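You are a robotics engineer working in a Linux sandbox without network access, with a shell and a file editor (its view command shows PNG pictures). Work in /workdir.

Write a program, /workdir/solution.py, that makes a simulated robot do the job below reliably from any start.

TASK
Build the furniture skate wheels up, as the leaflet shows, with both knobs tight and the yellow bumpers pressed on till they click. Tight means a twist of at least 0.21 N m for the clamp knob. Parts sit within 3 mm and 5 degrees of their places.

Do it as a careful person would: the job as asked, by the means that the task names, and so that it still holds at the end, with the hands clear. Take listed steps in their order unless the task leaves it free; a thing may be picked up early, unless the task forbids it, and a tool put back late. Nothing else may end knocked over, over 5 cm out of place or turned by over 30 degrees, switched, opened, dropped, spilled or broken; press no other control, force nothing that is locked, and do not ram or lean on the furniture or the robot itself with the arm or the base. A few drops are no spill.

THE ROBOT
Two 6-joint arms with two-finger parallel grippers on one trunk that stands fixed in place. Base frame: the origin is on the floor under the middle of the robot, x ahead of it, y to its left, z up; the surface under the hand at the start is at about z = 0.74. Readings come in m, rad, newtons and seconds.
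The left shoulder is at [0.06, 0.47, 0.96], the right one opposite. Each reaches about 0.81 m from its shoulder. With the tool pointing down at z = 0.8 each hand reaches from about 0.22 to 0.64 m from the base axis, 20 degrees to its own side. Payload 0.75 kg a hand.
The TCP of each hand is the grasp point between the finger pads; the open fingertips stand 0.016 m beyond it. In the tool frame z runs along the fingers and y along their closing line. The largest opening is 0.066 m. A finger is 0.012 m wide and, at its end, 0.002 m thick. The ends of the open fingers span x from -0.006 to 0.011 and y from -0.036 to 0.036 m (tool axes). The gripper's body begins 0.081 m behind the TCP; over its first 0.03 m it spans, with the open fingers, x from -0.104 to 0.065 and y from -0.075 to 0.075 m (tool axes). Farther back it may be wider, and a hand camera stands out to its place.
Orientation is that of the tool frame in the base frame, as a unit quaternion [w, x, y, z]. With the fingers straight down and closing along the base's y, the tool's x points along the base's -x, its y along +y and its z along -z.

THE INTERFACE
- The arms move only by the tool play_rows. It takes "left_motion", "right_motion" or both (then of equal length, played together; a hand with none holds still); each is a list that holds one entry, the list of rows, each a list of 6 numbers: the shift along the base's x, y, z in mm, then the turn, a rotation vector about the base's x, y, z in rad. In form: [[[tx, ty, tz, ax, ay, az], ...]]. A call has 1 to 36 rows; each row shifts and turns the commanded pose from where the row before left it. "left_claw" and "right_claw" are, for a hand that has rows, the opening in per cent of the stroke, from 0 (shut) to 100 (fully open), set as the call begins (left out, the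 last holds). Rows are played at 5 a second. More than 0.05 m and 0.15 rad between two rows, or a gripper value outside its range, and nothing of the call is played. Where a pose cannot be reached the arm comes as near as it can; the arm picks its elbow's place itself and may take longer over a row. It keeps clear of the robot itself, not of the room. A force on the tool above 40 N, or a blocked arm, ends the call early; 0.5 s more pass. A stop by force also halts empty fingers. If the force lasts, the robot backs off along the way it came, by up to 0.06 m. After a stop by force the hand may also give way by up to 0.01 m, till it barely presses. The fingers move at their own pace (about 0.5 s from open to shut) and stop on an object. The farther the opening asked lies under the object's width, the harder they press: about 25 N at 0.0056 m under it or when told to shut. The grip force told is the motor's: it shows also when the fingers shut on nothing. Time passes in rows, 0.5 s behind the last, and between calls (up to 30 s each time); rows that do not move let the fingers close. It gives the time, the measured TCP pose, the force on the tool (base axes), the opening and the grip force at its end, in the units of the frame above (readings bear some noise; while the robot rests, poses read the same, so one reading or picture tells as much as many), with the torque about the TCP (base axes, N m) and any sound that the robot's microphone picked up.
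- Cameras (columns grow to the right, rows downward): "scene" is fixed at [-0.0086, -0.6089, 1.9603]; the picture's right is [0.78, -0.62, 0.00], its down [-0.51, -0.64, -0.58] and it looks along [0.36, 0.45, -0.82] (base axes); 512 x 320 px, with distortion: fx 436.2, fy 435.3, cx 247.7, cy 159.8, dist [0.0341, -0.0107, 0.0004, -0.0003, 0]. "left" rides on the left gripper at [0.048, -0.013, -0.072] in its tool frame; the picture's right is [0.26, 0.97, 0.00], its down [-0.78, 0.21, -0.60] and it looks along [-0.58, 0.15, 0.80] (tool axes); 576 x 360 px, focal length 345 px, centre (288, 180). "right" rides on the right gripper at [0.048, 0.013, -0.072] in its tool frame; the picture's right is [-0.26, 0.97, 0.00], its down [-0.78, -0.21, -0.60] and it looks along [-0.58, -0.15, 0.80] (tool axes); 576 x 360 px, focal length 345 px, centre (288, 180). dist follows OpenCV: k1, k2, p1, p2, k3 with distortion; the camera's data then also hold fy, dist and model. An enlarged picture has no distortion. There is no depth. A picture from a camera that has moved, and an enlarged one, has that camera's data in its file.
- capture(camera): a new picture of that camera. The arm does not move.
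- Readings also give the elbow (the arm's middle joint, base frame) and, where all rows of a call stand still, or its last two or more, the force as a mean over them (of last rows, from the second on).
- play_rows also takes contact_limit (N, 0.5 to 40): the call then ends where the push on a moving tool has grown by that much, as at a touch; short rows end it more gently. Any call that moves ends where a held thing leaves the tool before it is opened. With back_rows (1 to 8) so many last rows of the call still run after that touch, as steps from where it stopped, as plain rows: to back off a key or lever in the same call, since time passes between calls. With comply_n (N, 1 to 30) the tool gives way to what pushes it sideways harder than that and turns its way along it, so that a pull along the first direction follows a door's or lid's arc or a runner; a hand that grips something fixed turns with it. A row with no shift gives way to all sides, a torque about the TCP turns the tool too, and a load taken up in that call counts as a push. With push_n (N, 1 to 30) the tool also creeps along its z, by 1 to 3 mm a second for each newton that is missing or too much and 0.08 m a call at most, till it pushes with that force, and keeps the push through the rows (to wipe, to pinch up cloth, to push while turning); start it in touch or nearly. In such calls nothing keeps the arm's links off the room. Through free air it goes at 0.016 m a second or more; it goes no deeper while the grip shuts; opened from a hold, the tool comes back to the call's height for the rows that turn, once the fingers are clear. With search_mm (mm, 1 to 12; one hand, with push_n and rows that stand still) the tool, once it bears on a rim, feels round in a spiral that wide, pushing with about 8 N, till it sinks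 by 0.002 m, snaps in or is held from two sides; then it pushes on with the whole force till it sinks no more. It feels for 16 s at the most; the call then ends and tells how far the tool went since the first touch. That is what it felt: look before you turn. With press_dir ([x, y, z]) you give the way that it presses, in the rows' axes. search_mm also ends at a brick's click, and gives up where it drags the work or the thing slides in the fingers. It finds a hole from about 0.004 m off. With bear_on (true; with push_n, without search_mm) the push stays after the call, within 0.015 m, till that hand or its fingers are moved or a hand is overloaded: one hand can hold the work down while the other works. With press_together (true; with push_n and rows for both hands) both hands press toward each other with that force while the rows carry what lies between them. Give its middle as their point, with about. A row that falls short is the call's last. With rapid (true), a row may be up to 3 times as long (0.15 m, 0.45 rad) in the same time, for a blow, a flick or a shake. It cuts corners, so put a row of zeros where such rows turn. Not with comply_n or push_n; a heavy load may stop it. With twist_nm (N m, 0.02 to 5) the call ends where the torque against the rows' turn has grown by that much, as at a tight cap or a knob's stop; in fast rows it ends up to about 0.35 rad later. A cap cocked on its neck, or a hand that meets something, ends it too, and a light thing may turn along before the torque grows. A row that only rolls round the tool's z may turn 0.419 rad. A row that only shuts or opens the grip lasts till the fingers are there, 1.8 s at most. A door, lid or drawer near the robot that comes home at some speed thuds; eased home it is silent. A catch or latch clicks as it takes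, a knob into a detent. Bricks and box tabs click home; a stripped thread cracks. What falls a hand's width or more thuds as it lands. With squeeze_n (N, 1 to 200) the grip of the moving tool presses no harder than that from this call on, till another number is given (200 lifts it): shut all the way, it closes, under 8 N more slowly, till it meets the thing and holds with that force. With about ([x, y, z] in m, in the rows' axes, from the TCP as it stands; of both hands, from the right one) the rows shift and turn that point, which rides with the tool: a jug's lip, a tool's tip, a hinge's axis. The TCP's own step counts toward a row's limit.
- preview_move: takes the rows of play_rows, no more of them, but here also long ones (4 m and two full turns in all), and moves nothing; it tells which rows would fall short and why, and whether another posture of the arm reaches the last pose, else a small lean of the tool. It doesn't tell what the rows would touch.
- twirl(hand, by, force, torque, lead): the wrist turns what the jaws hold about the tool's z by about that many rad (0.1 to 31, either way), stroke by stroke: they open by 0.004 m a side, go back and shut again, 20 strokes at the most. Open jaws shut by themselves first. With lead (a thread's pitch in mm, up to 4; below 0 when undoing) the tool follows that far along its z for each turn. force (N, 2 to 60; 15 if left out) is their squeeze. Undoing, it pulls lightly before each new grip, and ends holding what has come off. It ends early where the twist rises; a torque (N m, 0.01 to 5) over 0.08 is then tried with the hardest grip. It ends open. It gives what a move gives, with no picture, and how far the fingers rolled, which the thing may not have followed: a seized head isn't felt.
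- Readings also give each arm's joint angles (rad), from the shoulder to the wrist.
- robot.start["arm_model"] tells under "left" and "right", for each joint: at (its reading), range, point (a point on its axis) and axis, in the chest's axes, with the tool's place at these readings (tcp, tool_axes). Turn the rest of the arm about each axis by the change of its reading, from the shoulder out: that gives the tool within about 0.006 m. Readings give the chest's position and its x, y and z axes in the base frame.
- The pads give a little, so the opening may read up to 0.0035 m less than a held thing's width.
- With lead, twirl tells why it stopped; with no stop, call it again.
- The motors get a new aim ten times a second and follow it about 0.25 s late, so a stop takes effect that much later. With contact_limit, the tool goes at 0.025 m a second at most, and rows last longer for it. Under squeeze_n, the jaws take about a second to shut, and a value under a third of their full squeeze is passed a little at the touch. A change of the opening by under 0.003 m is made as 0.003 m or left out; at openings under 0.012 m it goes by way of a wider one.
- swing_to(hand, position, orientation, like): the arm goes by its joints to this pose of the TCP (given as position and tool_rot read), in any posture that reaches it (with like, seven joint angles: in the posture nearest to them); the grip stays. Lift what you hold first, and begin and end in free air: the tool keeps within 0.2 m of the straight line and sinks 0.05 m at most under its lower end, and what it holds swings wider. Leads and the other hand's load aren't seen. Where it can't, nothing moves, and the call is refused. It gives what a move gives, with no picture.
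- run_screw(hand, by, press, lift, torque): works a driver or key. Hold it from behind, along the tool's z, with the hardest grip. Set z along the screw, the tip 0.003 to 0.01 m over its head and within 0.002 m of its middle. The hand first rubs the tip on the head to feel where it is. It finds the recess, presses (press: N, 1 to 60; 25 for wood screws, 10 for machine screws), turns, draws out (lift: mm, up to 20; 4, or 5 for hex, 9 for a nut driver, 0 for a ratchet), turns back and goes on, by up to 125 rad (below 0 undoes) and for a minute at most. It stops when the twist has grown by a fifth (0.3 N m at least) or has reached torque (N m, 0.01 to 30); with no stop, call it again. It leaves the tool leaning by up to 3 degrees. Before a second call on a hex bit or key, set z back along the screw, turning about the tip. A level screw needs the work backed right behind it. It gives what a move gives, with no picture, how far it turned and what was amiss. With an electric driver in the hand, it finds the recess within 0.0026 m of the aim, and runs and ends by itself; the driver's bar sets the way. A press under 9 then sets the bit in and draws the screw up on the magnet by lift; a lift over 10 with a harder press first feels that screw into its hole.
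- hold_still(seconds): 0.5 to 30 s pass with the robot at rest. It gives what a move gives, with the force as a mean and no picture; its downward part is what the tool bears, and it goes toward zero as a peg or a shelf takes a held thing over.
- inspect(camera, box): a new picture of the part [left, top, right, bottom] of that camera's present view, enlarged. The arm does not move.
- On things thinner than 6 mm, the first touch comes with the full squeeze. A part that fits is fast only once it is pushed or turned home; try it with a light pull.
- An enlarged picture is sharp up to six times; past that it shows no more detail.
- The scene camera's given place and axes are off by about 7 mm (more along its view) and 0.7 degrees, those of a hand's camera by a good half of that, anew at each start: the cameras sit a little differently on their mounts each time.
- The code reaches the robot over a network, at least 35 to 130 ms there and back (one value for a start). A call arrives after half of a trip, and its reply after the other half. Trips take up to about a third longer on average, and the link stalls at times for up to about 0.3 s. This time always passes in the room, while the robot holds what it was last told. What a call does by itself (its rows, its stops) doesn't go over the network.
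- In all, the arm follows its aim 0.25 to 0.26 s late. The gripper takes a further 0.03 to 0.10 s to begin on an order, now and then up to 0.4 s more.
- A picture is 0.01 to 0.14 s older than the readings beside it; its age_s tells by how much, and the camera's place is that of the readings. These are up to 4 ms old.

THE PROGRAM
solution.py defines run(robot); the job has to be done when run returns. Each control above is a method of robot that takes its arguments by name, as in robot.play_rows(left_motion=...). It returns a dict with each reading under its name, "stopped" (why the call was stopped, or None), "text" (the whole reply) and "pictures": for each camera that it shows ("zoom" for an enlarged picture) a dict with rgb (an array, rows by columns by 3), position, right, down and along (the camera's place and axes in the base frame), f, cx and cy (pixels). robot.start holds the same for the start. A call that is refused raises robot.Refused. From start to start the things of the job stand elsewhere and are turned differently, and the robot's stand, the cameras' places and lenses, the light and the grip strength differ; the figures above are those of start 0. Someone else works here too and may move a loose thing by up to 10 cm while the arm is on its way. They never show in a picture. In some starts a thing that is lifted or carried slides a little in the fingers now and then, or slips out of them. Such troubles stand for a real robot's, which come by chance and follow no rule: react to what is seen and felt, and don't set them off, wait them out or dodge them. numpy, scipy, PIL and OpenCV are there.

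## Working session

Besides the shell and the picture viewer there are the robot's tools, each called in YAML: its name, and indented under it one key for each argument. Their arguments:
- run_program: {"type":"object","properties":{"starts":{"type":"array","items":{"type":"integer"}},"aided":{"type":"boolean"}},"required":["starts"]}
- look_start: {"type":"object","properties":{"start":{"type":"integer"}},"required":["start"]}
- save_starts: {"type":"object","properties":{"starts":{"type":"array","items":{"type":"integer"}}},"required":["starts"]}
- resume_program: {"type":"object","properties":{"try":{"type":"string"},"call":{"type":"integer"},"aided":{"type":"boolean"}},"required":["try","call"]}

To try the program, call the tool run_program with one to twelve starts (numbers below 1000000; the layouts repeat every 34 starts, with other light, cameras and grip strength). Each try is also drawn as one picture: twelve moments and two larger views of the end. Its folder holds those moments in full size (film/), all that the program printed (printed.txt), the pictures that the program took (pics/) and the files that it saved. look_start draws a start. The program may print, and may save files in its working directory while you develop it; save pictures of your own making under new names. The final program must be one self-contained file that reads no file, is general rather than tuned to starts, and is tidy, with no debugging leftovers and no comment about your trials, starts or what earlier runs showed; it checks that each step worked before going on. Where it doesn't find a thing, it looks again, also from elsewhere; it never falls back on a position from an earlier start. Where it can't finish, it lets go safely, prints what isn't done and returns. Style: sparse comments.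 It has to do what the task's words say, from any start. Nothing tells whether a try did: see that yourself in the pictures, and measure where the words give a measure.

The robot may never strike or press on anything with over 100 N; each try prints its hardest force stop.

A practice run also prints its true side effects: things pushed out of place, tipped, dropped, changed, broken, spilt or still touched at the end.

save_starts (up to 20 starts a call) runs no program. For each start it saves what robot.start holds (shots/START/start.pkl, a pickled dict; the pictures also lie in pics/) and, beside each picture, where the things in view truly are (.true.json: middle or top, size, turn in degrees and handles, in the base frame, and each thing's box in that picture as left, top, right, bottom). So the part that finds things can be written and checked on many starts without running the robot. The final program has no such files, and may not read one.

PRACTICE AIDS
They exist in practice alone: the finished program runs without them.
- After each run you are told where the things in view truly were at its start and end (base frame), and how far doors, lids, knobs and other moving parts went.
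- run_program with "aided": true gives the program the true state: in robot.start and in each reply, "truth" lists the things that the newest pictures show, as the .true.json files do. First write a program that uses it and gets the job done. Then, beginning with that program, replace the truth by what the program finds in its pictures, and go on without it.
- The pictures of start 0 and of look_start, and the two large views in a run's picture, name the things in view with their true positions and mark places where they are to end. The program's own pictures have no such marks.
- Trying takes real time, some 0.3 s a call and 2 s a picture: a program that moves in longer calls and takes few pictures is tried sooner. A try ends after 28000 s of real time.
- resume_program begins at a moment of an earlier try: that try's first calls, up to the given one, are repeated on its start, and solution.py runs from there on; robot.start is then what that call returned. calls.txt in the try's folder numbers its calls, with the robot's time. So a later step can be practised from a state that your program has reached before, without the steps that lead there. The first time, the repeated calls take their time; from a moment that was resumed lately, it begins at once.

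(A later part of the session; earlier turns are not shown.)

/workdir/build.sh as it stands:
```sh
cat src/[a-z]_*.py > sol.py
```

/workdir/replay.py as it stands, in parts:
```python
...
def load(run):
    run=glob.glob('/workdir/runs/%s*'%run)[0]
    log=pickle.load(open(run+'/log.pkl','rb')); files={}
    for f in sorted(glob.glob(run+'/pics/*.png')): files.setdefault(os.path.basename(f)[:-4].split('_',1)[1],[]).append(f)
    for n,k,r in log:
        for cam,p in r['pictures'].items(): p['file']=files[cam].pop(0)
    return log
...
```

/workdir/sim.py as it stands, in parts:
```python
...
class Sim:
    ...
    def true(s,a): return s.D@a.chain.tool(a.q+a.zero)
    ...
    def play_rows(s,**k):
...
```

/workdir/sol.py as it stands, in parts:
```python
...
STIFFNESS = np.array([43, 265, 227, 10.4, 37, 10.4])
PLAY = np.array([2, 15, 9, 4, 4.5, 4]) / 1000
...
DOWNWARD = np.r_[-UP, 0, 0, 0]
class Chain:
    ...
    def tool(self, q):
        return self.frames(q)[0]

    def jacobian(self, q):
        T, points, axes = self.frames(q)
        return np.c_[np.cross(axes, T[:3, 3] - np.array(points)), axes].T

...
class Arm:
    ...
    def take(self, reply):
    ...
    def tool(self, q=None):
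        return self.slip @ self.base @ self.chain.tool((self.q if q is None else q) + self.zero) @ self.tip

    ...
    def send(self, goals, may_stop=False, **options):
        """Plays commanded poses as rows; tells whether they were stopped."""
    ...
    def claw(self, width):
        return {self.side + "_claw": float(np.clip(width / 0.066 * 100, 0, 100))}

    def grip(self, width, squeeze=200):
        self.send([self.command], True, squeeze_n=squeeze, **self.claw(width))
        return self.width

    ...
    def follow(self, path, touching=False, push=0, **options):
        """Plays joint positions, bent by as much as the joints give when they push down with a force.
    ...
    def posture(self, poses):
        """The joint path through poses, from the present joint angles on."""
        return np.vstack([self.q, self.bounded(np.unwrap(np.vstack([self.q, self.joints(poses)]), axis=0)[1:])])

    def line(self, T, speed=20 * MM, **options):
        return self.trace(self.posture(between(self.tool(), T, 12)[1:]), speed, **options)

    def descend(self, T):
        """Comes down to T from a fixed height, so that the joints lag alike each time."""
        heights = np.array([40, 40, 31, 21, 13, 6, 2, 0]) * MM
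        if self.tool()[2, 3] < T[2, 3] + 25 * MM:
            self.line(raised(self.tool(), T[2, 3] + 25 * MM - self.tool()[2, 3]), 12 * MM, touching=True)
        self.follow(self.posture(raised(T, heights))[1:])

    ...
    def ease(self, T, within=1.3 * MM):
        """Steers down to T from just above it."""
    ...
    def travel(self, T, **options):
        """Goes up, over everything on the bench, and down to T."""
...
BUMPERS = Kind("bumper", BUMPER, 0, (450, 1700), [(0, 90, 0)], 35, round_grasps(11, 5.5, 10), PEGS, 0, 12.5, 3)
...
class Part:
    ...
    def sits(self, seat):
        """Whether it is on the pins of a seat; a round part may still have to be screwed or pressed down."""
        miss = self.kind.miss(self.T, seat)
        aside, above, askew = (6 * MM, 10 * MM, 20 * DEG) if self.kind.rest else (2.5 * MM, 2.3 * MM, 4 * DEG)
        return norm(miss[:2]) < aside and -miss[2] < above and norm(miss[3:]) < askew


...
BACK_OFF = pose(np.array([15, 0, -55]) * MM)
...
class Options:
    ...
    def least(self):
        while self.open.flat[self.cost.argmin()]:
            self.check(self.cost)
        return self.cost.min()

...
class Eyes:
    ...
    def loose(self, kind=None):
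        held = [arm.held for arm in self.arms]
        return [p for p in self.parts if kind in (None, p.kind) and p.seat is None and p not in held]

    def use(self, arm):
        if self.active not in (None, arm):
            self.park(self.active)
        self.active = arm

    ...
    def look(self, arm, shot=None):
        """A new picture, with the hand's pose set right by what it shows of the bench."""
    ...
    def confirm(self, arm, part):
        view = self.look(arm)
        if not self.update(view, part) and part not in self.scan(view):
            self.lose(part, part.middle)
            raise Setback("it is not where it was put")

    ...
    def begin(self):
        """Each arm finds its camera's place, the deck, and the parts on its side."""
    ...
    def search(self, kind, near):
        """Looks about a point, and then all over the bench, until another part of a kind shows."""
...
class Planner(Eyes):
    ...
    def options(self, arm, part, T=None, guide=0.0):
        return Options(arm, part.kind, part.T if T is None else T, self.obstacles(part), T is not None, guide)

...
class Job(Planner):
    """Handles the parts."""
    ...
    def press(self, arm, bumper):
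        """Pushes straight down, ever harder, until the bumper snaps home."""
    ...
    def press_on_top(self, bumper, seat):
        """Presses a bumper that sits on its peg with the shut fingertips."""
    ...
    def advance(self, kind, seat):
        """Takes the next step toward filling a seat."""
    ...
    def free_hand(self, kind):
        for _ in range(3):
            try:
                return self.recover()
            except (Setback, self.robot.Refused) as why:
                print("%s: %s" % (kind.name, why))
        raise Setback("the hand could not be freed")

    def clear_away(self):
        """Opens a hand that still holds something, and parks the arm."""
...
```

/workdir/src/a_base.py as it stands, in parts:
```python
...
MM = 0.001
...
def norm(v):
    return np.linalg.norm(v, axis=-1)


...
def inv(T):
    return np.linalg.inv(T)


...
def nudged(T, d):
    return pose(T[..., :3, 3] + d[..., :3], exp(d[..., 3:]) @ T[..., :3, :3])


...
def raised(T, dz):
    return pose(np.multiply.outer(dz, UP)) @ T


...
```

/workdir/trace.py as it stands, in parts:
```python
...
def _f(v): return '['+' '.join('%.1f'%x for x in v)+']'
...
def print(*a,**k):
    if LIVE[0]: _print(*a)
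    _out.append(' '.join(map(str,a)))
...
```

```bash
cd /workdir; for s in 0 3 4 9 13; do echo == $s; grep -n -i 'snap\| press \|PLAN bumper\|refit bumper\|force on' runs/016_start$s/trace.txt | sed -n '/PLAN bumper/,$p' | python3 -c "
import sys,re
o=''
for l in sys.stdin:
    l=l.split(':',1)[1]; w=l.split()
    if 'PLAN' in l: o+='\n'+w[0]+' '+' '.join(w[4:6])+' '+w[7]+' '+re.findall(r'lean \d+',l)[1]+':'
    elif ' press ' in l: o+=' '+w[3]
    elif 'snap' in l: o+=' SNAP@'+w[0]
    elif 'force on' in l: o+=' STOP'
    else:
        z=re.search(r'at \[(.*?)\]',l).group(1).split()[2]; o+=' z'+z+'/'+re.search(r'lean ([\d.]+)',l).group(1)
print(o)"; done
```

```text
== 0

579 [87.0 137.0 left lean 30: z-20.0/0.1 14 18 SNAP@599 22 z-1.3/3.7
603 [-87.0 137.0 left lean 10: z-34.1/0.1 SNAP@624 14 z-0.1/0.3
628 [87.0 -137.0 right lean 25: z-20.6/0.2 14 18 STOP 22 z1.1/3.3 SNAP@660 14 z0.6/2.1
664 [-87.0 -137.0 right lean 15: z-19.6/0.6 SNAP@682 14 z0.1/5.6
== 3

705 [87.0 137.0 left lean 40: z-19.8/0.1 14 18 22 26 30 STOP 34 z-1.0/2.8 14 18 22 SNAP@745 26 z-0.0/0.4
749 [-87.0 137.0 left lean 15: z-20.1/0.2 14 18 SNAP@769 22 z-1.5/1.7
773 [87.0 -137.0 right lean 45: z-20.5/0.2 14 18 22 SNAP@798 26 z-1.6/1.5
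802 [-87.0 -137.0 right lean 15: z-20.7/0.2 14 18 22 26 30 34 z-0.1/1.0 14 18 22 26 30 34 z0.1/0.7 14 18 22 26 30 34 z0.3/1.0
== 4

509 [87.0 137.0 left lean 40: z-19.8/0.4 14 SNAP@530 18 z0.2/0.3
534 [-87.0 137.0 left lean 15: z-20.1/0.3
543 [-87.0 137.0 left lean 15: z-21.0/0.0
549 [-87.0 137.0 left lean 15: z-20.4/0.7 SNAP@568 14 z-0.4/3.1
572 [87.0 -137.0 right lean 25: z-20.7/0.1 14 SNAP@596 18 z-0.5/3.5
600 [-87.0 -137.0 right lean 50: z-18.3/87.3
602 [-87.0 -137.0 right lean 50: z-18.2/87.3 SNAP@621 14 z0.4/1.9
== 9

436 [87.0 137.0 left lean 30: z-19.8/0.3 14 18 22 26 30 STOP 34 z-1.1/3.7 SNAP@473 14 z-1.1/1.4
477 [-87.0 137.0 left lean 10: z-35.1/1.1 SNAP@499 14 z1.0/0.6
503 [87.0 -137.0 right lean 30: z-20.2/0.3 SNAP@524 14 z-1.2/1.0
528 [-87.0 -137.0 right lean 10: z-35.0/0.3 SNAP@547 14 z0.1/1.8
== 13

553 [87.0 137.0 left lean 30: z-20.3/0.1 14 18 22 26 STOP 30 z-1.5/5.4 SNAP@591 14 z-1.4/3.6
595 [-87.0 137.0 left lean 15: z-34.0/0.2 14 18 22 26 30 34 SNAP@620 z-1.6/6.6 14 18 22 26 STOP 30 z0.0/0.2 14 18 22 26 STOP 30 z0.2/0.5
649 [87.0 -137.0 right lean 25: z-20.9/0.2 14 18 22 26 30 34 z0.1/0.1 14 18 22 26 STOP 30 z0.2/0.2 14 18 22 STOP 26 z0.2/0.3
704 [-87.0 -137.0 right lean 15: z-34.4/0.2 SNAP@728 14 z-0.3/0.8
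```

```bash
cd /workdir; python3 - <<'E'
import json,glob
f=sorted(glob.glob('shots/13/pics/*.true.json'))[-1]; d=json.load(open(f)); 
print(f); 
for t in (d if isinstance(d,list) else d.get('things',d))[:20]: print(str(t)[:260])
E
cat exp.py | head -50; cat mk.sh; python3 -c "import mujoco" 
```

```text
shots/13/pics/000_scene.true.json
{'name': 'castor', 'centre': [0.52, 0.215, 0.775], 'size': [0.058, 0.06, 0.043], 'yaw': -90.0, 'tilt': 0, 'foot_top_z': [0.754, 0.797], 'box': [230, 115, 251, 132]}
{'name': 'castor', 'centre': [0.63, 0.215, 0.775], 'size': [0.058, 0.06, 0.043], 'yaw': -90.0, 'tilt': 0, 'foot_top_z': [0.754, 0.797], 'box': [258, 107, 279, 123]}
{'name': 'castor', 'centre': [0.52, -0.255, 0.775], 'size': [0.058, 0.06, 0.043], 'yaw': -90.0, 'tilt': 0, 'foot_top_z': [0.754, 0.797], 'box': [289, 224, 318, 249]}
{'name': 'castor', 'centre': [0.63, -0.255, 0.775], 'size': [0.058, 0.06, 0.043], 'yaw': -90.0, 'tilt': 0, 'foot_top_z': [0.754, 0.797], 'box': [323, 214, 351, 235]}
{'name': 'keeper bar', 'centre': [0.697, 0.31, 0.758], 'size': [0.032, 0.092, 0.012], 'yaw': 130.0, 'tilt': 16, 'foot_top_z': [0.74, 0.777], 'box': [265, 85, 281, 102]}
{'name': 'keeper bar', 'centre': [0.613, -0.342, 0.76], 'size': [0.032, 0.092, 0.012], 'yaw': 73.0, 'tilt': 0, 'foot_top_z': [0.754, 0.766], 'box': [331, 243, 368, 259]}
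{'name': 'corner bumper', 'centre': [0.43, 0.205, 0.764], 'size': [0.035, 0.035, 0.02], 'yaw': 90.0, 'tilt': 0, 'foot_top_z': [0.754, 0.774], 'box': [213, 126, 223, 137]}
{'name': 'corner bumper', 'centre': [0.34, 0.227, 0.75], 'size': [0.035, 0.035, 0.02], 'yaw': 140.0, 'tilt': 0, 'foot_top_z': [0.74, 0.76], 'box': [186, 132, 197, 143]}
{'name': 'corner bumper', 'centre': [0.402, -0.255, 0.764], 'size': [0.035, 0.035, 0.02], 'yaw': -84.0, 'tilt': 0, 'foot_top_z': [0.754, 0.774], 'box': [260, 244, 272, 258]}
{'name': 'corner bumper', 'centre': [0.347, -0.335, 0.75], 'size': [0.035, 0.035, 0.02], 'yaw': 19.0, 'tilt': 0, 'foot_top_z': [0.74, 0.76], 'box': [253, 281, 267, 296]}
{'name': 'clamp knob', 'centre': [0.523, 0.315, 0.767], 'size': [0.032, 0.032, 0.026], 'yaw': 71.0, 'tilt': 0, 'foot_top_z': [0.754, 0.78], 'box': [227, 98, 235, 108]}
{'name': 'clamp knob', 'centre': [0.515, -0.37, 0.767], 'size': [0.032, 0.032, 0.026], 'yaw': -102.0, 'tilt': 0, 'foot_top_z': [0.754, 0.78], 'box': [318, 266, 331, 280]}
{'name': 'castor wheel', 'centre': [0.52, -0.255, 0.788], 'moves': 'turns', 'axis': [-1.0, 0.0, 0.0], 'pivot': [0.52, -0.255, 0.788], 'now': -0.0, 'shut_open': [0.0, 360.0], 'box': [298, 222, 312, 241]}
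{'name': 'castor wheel', 'centre': [0.63, -0.255, 0.788], 'moves': 'turns', 'axis': [-1.0, 0.0, 0.0], 'pivot': [0.63, -0.255, 0.788], 'now': -0.0, 'shut_open': [0.0, 360.0], 'box': [332, 208, 347, 227]}
{'name': 'castor wheel', 'centre': [0.52, 0.215, 0.788], 'moves': 'turns', 'axis': [-1.0, 0.0, 0.0], 'pivot': [0.52, 0.215, 0.788], 'now': -0.0, 'shut_open': [0.0, 360.0], 'box': [235, 110, 245, 125]}
{'name': 'skate deck', 'centre': [0.535, -0.02, 0.777], 'size': [0.3, 0.2, 0.047], 'yaw': -90.0, 'tilt': 0, 'foot_top_z': [0.754, 0.801], 'box': [228, 134, 323, 220]}

KEY=[0.27, 0.1909, 0.2204, -0.0945]
def experiment(robot):
    k=int(np.argmin([abs(robot.start['pictures']['scene']['position'][0]-x) for x in KEY]))
    arm=Arm(robot,'right',robot.start); ch=arm.chain
    T=[aim(np.array([0.6,-0.105,0.83]),0,25*DEG),aim(np.array([0.6,-0.105,0.83]),0,45*DEG),aim(np.array([0.535,-0.105,0.83]),0.3,20*DEG),aim(np.array([0.535,-0.105,0.83]),0.3,40*DEG)][k]
    arm.trace(np.linspace(arm.q,arm.joints(raised(T,0.04)),30),0.03,**arm.claw(0.05))
    q0=ch.joints(T); print(k,(q0/DEG).round()); Rz=rot(2,-q0[0]); rng=np.random.default_rng(k)
    def go(*poses):
        rows=[]
        for P in poses: rows.append(gap(arm.command,P)); arm.command=P
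        arm.call(np.array(rows))
    off=arm.offset.copy()
    def approach(G,h): go(*[nudged(raised(G,(h+d)*MM),off) for d in (25,45,45,33,22,13,6,2,0)])
    out={}
    def err(G,h): return gap(arm.read,raised(G,h*MM))
    for n in range(7):
      for S in 'ABCD':
        G=pose(np.r_[rng.normal(0,1.5,2),0]*MM)@T; L=[]
        if S=='A':
            for _ in range(2): approach(G,0); e=err(G,0); off+=e*(0.6 if n else 1); L.append(e)
        else:
            base=off.copy(); approach(T,12); e=err(G,12); L.append(e); o=off.copy(); lead=np.zeros(6); P=nudged(raised(T,12*MM),off)
            for h in (8,4,0):
                d=e*(0.8,0.8,0,0,0,0)
                if S=='B': P2=nudged(raised(P,-4*MM),d)
                else:
                    J=ch.jacobian(arm.q); dq=np.zeros(6)
                    dq[[0,4]]=np.linalg.solve(J[:2][:,[0,4]],d[:2])
                    if S=='D':
                        new=np.where(abs(dq)>0.0005*np.array([1,1,1,1,3,1]),np.sign(dq),lead); dq=dq+(new-lead)*np.array([2,0,0,0,0,0])/1000; lead=new
                    P2=nudged(raised(P,-4*MM),J@dq)
                go(between(P,P2,2)[1],P2); P=P2; e=err(G,h); L.append(e)
        out.setdefault(S,[]).append([Rz@e[:3]*1000 for e in L])
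    for S,v in out.items():
        v=np.array(v)[1:]; print(S,' | '.join('%s/%s'%(_f(v[:,i].mean(0)),_f(np.sqrt((v[:,i]**2).mean(0)))) for i in range(v.shape[1])))
sh build.sh; cat sol.py trace.py "$@" > solution.py; python3 -m pyflakes sol.py 2>/dev/null; python3 -c "import ast;ast.parse(open('solution.py').read())"
```

```bash
cd /workdir; cat sim.py; cat replay.py; cat simrun.sh
```

```text
"""Crude stand-in for smoke tests: kinematic arms, ray-cast convex solids, rule-based contact."""
import sys,types,pickle,cv2,numpy as np,io,contextlib,time
import dev, fake
from sol import *
COL=dict(wood=(170,125,75),mat=(52,60,50),red=(170,40,35),blue=(35,70,140),yellow=(215,165,25),black=(22,21,22),dark=(25,25,25),steel=(150,150,150),shade=(70,70,70))
def cyl(at,r,z0,z1,stuff): return Solid(lathe([(r,z0),(r,z1)],at,16),stuff)
LOOKS={CASTORS:[(CASTOR[0],'red'),(Solid(box((-30,30),(-29,29),(0,2.1)),''),'steel')]+[(s,'dark') for s in CASTOR[2:6]]+[(s,'steel') for s in CASTOR[6:8]],
 BARS:[(BAR[0],'blue'),(BAR[1],'dark')],
 KNOBS:[(cyl((0,0),13.3,12.5,26,''),'black'),(KNOB[1],'yellow')]+[(cyl((10.8*np.cos(a),10.8*np.sin(a)),5,12.5,26,''),'black') for a in np.arange(6)*np.pi/3],
 BUMPERS:[(BUMPER[0],'yellow'),(cyl((0,0),4.5,-0.1,1,''),'dark')]}
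FIXED=[(s,s.stuff) for s in BENCH]+[(Solid(box((-400,300),(-900,900),(-60,-35.1)),'',1.0),(120,125,115))]
class Sim:
    replay=True
    class Refused(Exception): pass
    def __init__(s,n,events=()):
        s.rng=np.random.default_rng(n); job=fake.world(n); s.parts=job.parts; s.events=list(events); s.time=0; s.calls=0
        d=pickle.load(open(f'shots/{n%34}/start.pkl','rb')); s.D=inv(dev.deck_pose(n))
        s.arms={a.side:types.SimpleNamespace(chain=a.chain,mount=a.mount,cmd=a.command,q=a.q.copy(),w=0.066,held=None,zero=s.rng.normal(size=6)*(0.004,.01,.01,.02,.02,.02),tq=0,squeeze=25) for a in job.arms}
        for p in s.parts: p.depth=None; p.home=False
        s.start=dict(d,**s.reading()); s.start['pictures']={h:s.picture(h) for h in HANDS}
    def true(s,a): return s.D@a.chain.tool(a.q+a.zero)
    def reading(s,stopped=None,**k):
        r=dict(stopped=stopped,text='',time=s.time,pictures={},**k)
        for h,a in s.arms.items():
            T=a.chain.tool(a.q); x,y,z,w=Rotation.from_matrix(T[:3,:3]).as_quat()
            r.update({h+'_position':T[:3,3].round(4).tolist(),h+'_tool_rot':np.round([w,x,y,z],3).tolist(),h+'_gripper_width':a.w,h+'_force':[0,0,0],h+'_wrist_torque':(-T[:3,2]*a.tq).round(2).tolist()})
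        return r
    def picture(s,h):
        a=s.arms[h]; C=s.true(a)@a.mount; W,H,f=576,360,345.
        im=np.zeros((H,W,3),np.float32)+60; Z=np.full((H,W),np.inf)
        bodies=[(FIXED,np.eye(4)),([(x,'dark') for x in fingers(a.w)],s.true(a))]+[(LOOKS[p.kind],p.T) for p in s.parts]
        for sol,T in bodies:
            M=inv(C)@T; Mi=inv(M)
            for x,c in sol:
                P=apply(M,x.corners)
                if (P[:,2]<0).all(): continue
                uv=P[:,:2]/np.maximum(P[:,2:],1e-3)*f+(287.5,179.5); lo=np.clip(uv.min(0),0,(W,H)).astype(int); hi=np.clip(uv.max(0)+2,0,(W,H)).astype(int)
                if (P[:,2]<0).any(): lo,hi=(0,0),(W,H)
                if hi[0]<=lo[0] or hi[1]<=lo[1]: continue
                v,u=np.mgrid[lo[1]:hi[1],lo[0]:hi[0]]; d=(np.dstack([(u-287.5)/f,(v-179.5)/f,u*0+1])@Mi[:3,:3].T).astype(np.float32)
                pl=x.planes.astype(np.float32); rate=d@pl[:,:3].T; t=-(pl[:,:3]@Mi[:3,3].astype(np.float32)+pl[:,3])/np.where(rate==0,1e-9,rate)
                e=np.where(rate<0,t,-np.inf); k=e.argmax(2); e=e.max(2); z=Z[lo[1]:hi[1],lo[0]:hi[0]]
                hit=(e>0)&(e<np.where(rate>0,t,np.inf).min(2))&(e<z); z[hit]=e[hit]
                n=pl[k[hit],:3]@T[:3,:3].T
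                im[lo[1]:hi[1],lo[0]:hi[0]][hit]=np.array(COL.get(c,c))*(0.7+0.3*n@unit(np.array([.3,.2,1])))[:,None]
        im=np.clip(cv2.GaussianBlur(im,(0,0),0.7)+s.rng.normal(size=im.shape),0,255).astype(np.uint8); s.last=im
        R=a.chain.tool(a.q)@a.mount
        return dict(rgb=im,position=R[:3,3],right=R[:3,0],down=R[:3,1],along=R[:3,2],f=f,cx=288.,cy=180.)
    def capture(s,camera): s.calls+=1; return dict(stopped=None,text='',pictures={camera:s.picture(camera)})
    def hold_still(s,seconds): s.time+=seconds; return s.reading()
    def seat(s,p):
        for T in p.kind.seats:
            m=p.kind.miss(p.T,T)
            if norm(m[:2])<12*MM and -m[2]<0.05 and lean_of(p.T)<0.3: return T,norm(m[:2])<2*MM
        return None,False
    def floor(s,p):
        T,good=s.seat(p)
        if T is None: return p.T[2,3]+(ground(apply(p.T,p.kind.skin))-apply(p.T,p.kind.skin)[:,2]).max()
        if p.depth is not None: return T[2,3]+p.depth
        if not good and p.T[2,3]>T[2,3]+p.kind.guide-1.5*MM: return T[2,3]+p.kind.guide
        return T[2,3]+p.kind.rest
    def drop(s,a):
        p,a.held=a.held,None; T,good=s.seat(p)
        if T is not None and p.T[2,3]<T[2,3]+p.kind.guide-MM: p.T=raised(p.kind.like(T,p.T),s.floor(p)-T[2,3]); return
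        R=min([np.eye(3)]+p.kind.falls,key=lambda R:abs(R[2,2]-p.T[2,2])); turn=Rotation.align_vectors([UP],[p.T[:3,:3]@R[2]])[0].as_matrix()
        p.T=p.kind.resting(turn@p.T[:3,:3],p.middle+(T is not None)*np.array([0.0,-0.05*np.sign(p.middle[1]),0]))[0]
    def play_rows(s,**k):
        s.calls+=1; h='left' if 'left_motion' in k else 'right'; a=s.arms[h]; rows=np.array(k[h+'_motion'][0]); heard={}; stopped=None
        assert 1<=len(rows)<=36 and norm(rows[:,:3]).max()<=50 and norm(rows[:,3:]).max()<=0.15
        assert not set(k)-{h+'_motion',h+'_claw','squeeze_n','twist_nm','contact_limit'},k
        if h+'_claw' in k:
            w=k[h+'_claw']*0.00066; T=s.true(a)
            if a.held and w>a.w: s.drop(a); a.tq=0
            if not a.held:
                a.w=w
                for p in s.parts:
                    g=inv(p.T)@T; c=apply(g,PAD); body=p.kind.solids[0]
                    if (body.planes[:,:3]@c+body.planes[:,3]).max()<3*MM and w<p.kind.span(g):
                        a.w=float(p.kind.span(g))-0.001; a.held=p; p.T=p.T@pose(R=rot(2,p.kind.askew(g))); p.grip=inv(T)@p.T; p.lifted=0
                        if p.depth is None: p.grip[1,3]-=apply(p.grip@g,PAD)[1]*(p.kind is not BARS)
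        for row in rows:
            a.cmd=nudged(a.cmd,row*(MM,MM,MM,1,1,1)); want=a.chain.joints(raised(a.cmd,-0.005)); want=a.q+wrap(want-a.q)
            before=a.q; a.q=np.clip(a.q,want-PLAY*1.1,want+PLAY*1.1); s.time+=0.2
            if a.held:
                p=a.held; old=p.T; p.T=s.true(a)@p.grip; T,good=s.seat(p); under=s.floor(p)-p.T[2,3]
                if p.kind is KNOBS and T is not None and (p.depth is not None or p.T[2,3]-T[2,3]<8*MM):
                    p.depth=(7*MM if p.depth is None else p.depth)+wrap(yaw_of(p.T)-yaw_of(old))/2/np.pi*1.25*MM; a.tq=max(0,-p.depth/MM*2.2); p.home=a.tq>0.21 or p.home
                    if a.tq>k.get('twist_nm',9): stopped='twist'; break
                if p.kind is BUMPERS and under>0.02 and old[2,3]<0.004 and old[2,3]>-0.002 and abs(old[1,3])<0.15 and not p.home: p.home=True; p.depth=0; heard=dict(heard='snap')
                if p.kind is BUMPERS and under>0.003: a.q=before; p.T=old
                elif under>0: a.q=a.chain.joints(inv(s.D)@raised(s.true(a),under))-a.zero; p.T=s.true(a)@p.grip
                if p.T[2,3]>0.05 and s.events and s.events[0]==('slip',p.kind.name): s.events.pop(0); s.drop(a); a.w=0; stopped='it left the tool'; print('** slip'); break
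                if p.T[2,3]>0.05 and s.events and s.events[0]==('slide',p.kind.name): s.events.pop(0); p.grip=about(rot(1,0.2),PAD)@pose(UP*0.002)@p.grip; print('** slide')
            elif a.w<0.004:
                tip=apply(s.true(a),(0.003,0,0.016))
                for p in s.parts:
                    if p.kind is BUMPERS and norm((tip-p.T[:3,3])[:2])<0.015 and tip[2]<0.023:
                        if tip[2]<0.003 and not p.home: p.home=True; p.T[2,3]=0; heard=dict(heard='snap')
                        a.q=a.chain.joints(inv(s.D)@raised(s.true(a),0.023-tip[2]))-a.zero
            elif s.events and s.events[0][0]=='move':
                tip=s.true(a)[:3,3]
                for p in s.parts:
                    if p.kind.name==s.events[0][1] and norm(p.middle-tip)<0.11 and abs(p.middle[1])>0.2 and s.time>45:
                        for _ in range(99):
                            at=p.middle+np.r_[s.rng.uniform(-.07,.07,2),0]
                            if all(norm((q.middle-at)[:2])>0.08 for q in s.parts if q is not p) and abs(at[1])>0.21: break
                        p.T=p.kind.resting(rot(2,1.)@p.T[:3,:3],at)[0]; s.events.pop(0); print('** moved',p.kind.name,at); break
        if a.held and a.held.kind is CASTORS and abs(a.held.T[2,0])<0.5 and a.held.T[2,3]>0.012: a.held.T=hanging(a.held.T); a.held.grip=inv(s.true(a))@a.held.T
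        if stopped: a.cmd=a.chain.tool(a.q)
        s.time+=0.6
        return s.reading(stopped,**heard)
if __name__=='__main__':
    n=int(sys.argv[1]); sim=Sim(n,[tuple(e.replace('_',' ').split(':')) for e in sys.argv[2:]])
    m=types.ModuleType('m'); exec(compile(open('solution.py').read(),'solution.py','exec'),m.__dict__)
    try: m.run(sim)
    finally: cv2.imwrite('v/sim.png',sim.last[:,:,::-1])
    print('RESULT',n,''.join('+' if any(p.sits(T) for T in p.kind.seats) and (p.home or p.kind in(CASTORS,BARS)) else p.kind.name[0] for p in sim.parts),'calls',sim.calls)
"""Feeds a run's logged replies back to the program (the run's own copy, or the present one)."""
import pickle,glob,os,sys,cv2,numpy as np,types,io,contextlib
class End(BaseException): pass
def load(run):
    run=glob.glob('/workdir/runs/%s*'%run)[0]
    log=pickle.load(open(run+'/log.pkl','rb')); files={}
    for f in sorted(glob.glob(run+'/pics/*.png')): files.setdefault(os.path.basename(f)[:-4].split('_',1)[1],[]).append(f)
    for n,k,r in log:
        for cam,p in r['pictures'].items(): p['file']=files[cam].pop(0)
    return log
def filled(r): return dict(r,pictures={c:dict(p,rgb=cv2.imread(p['file'])[:,:,::-1].copy()) for c,p in r['pictures'].items()})
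class Replay:
    replay=True
    class Refused(Exception): pass
    def __init__(s,log,upto=None): s.log=log; s.i=0; s.upto=upto or len(log); s.start=filled(log[0][2])
    def __getattr__(s,name):
        def call(**k):
            s.i+=1
            if s.i>=min(len(s.log),s.upto+1): raise End
            if s.log[s.i][0]!=name: print('DIVERGED at',s.i,file=sys.stderr); raise End
            return filled(s.log[s.i][2])
        return call
def play(run,hook=None,upto=None,src=None,quiet=True):
    src=src or glob.glob('/workdir/runs/%s*/solution.py'%run)[0]
    m=types.ModuleType('m'); exec(compile(open(src).read(),src,'exec'),m.__dict__)
    if hook: m.HOOK.append(lambda what,*a:hook(m,len(m._R[0].log)-1,what,*a))
    try:
        with contextlib.redirect_stdout(io.StringIO() if quiet else sys.stdout): m.run(Replay(load(run),upto))
    except End: pass
    return m
# simrun.sh "1" "4 slip:castor" ...
for a in "$@"; do echo "$a"; done | OMP_NUM_THREADS=1 OPENBLAS_NUM_THREADS=1 xargs -P2 -I{} sh -c 'python3 sim.py {} > v/sim$(echo {} | cut -d" " -f1).txt 2>&1'
for a in "$@"; do grep -E '^[a-zA-Z*]' v/sim${a%% *}.txt | uniq -c | tail -12 | cut -c1-110; done
```

```bash
cd /workdir; grep -l push_n runs/*/solution.py | head; ls runs | tr '\n' ' '; grep -n "push_n" runs/*/solution.py | awk -F: '{print $1": "$3$4}' | sort -u -k2 | cut -c1-230 | head
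```

```text
002_start1 004_start11 005_start11 006_start1 007_start12 007_start14 007_start23 007_start29 007_start4 007_start6 008_start11 009_start1 010_start1 010_start5 011_start1 012_start1 012_start13 012_start19 012_start9 013_start1 013_start3 013_start4 013_start5 014_start1 014_start5 014_start9 015_start5 016_start0 016_start11 016_start13 016_start3 016_start4 016_start9 
```

```bash
cd /workdir; cat > exp.py <<'E'

def experiment(robot):
    job=Job(robot); job.begin(); count=[0]
    def last(): return [l[2] for l in robot.log if 'time' in l[2]][-1]
    def state(tag,arm):
        r=last(); print('   #',len(robot.log)-1,tag,'tcp',_f(arm.tool()[:3,3]*1000),'F',r[arm.side+'_force'],'w %.1f'%(arm.width*1000),arm.sounds,(r['stopped'] or '')[:40])
    def truth(tag,arm,seat):
        r=[l[2] for l in robot.log if l[0]=='capture'][-1]; p=(inv(arm.base)@seat)[:3,3]
        b=sorted([t for t in r.get('truth',[]) if 'bumper' in t['name']],key=lambda t:norm(np.array(t['centre'])-p))
        print('   ## TRUTH',tag,[(t['centre'],t['tilt'],t['foot_top_z']) for t in b[:1]])
    def builtin(arm,b,forces=(8,13,18,23,28)):
        for f in forces:
            r=arm.take(robot.play_rows(**{arm.side+'_motion':[[[0]*6]*6]},push_n=f,press_dir=[0,0,-1]))
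            state('push_n %d'%f,arm); b.home='snap' in arm.sounds
            if r['stopped'] or b.home: break
        arm.lead,arm.command=np.zeros(6),arm.read
    def own(arm,b,forces=range(6,31,4)):
        q=arm.q.copy(); unitgive=DOWNWARD@arm.chain.jacobian(q)/STIFFNESS; stopped=False
        for f in forces:
            lead=np.clip(unitgive*f/PLAY,-1,1)*(0,1,1,0,0,0)
            stopped=arm.send([nudged(arm.chain.tool(q+lead*PLAY+unitgive*g),arm.offset) for g in (f-2,f)],True)
            state('own %d'%f,arm); b.home='snap' in arm.sounds
            if stopped or b.home: break
        if not stopped: arm.follow(np.array([arm.q]*2),True,(f/2,0)); state('relax',arm)
    def old(arm,b):
        Job.press(job,arm,b); state('old',arm)
    def pull(b,seat):
        puts=[job.options(a,b,seat) for a in job.arms]; arm,put=min(zip(job.arms,puts),key=lambda p:p[1].least())
        T=put.poses.reshape(-1,4,4)[put.cost.argmin()]; job.use(arm)
        arm.travel(raised(T,0.04),**arm.claw(0.05)); job.look(arm); arm.descend(raised(T,6*MM)); arm.ease(T); arm.grip(0,15); state('gripped',arm)
        T0=arm.tool()
        for h in (5,10,15,20):
            arm.follow(arm.posture(raised(T0,h*MM)[None])[1:],True,may_stop=True); state('pull %d'%h,arm)
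        arm.line(T0,touching=True); arm.grip(0.05); arm.line(arm.tool()@BACK_OFF,touching=True); job.confirm(arm,b); truth('after pull',arm,seat)
    k=int(abs(robot.start['pictures']['scene']['position'][0])*1e4)
    for i,seat in enumerate(sorted(BUMPERS.seats,key=lambda T:(T[1,3],-T[0,3]))):
        mode=(i+k)%4
        print('=== seat',_f(seat[:3,3]*1000),'mode',['top own','hand builtin','hand old','top builtin'][mode])
        job.press=[lambda a,b:state('placed',a),builtin,old,lambda a,b:state('placed',a)][mode]
        try:
            for _ in range(8):
                b=next((p for p in job.loose(BUMPERS) if p.sits(seat)),None)
                if b: break
                try: job.advance(BUMPERS,seat)
                except Setback as why: print('setback',why); job.free_hand(BUMPERS)
            if not b: continue
            arm=job.active; truth('released',arm,seat); b.home='snap' in arm.sounds
            if i==0 and not b.home: pull(b,seat)
            for n in range(2):
                if b.home: break
                job.press=own if (mode+n)%2==0 else builtin
                job.press_on_top(b,seat); b.home='snap' in job.active.sounds; truth('top pressed',job.active,seat)
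            if i==1 or not b.home: pull(b,seat)
            b.home=True; job.advance(BUMPERS,seat)
        except (Setback,robot.Refused) as why: print('setback!',why); job.free_hand(BUMPERS)
    job.clear_away()
E
sh mk.sh exp.py
```

```text
(no output)
```

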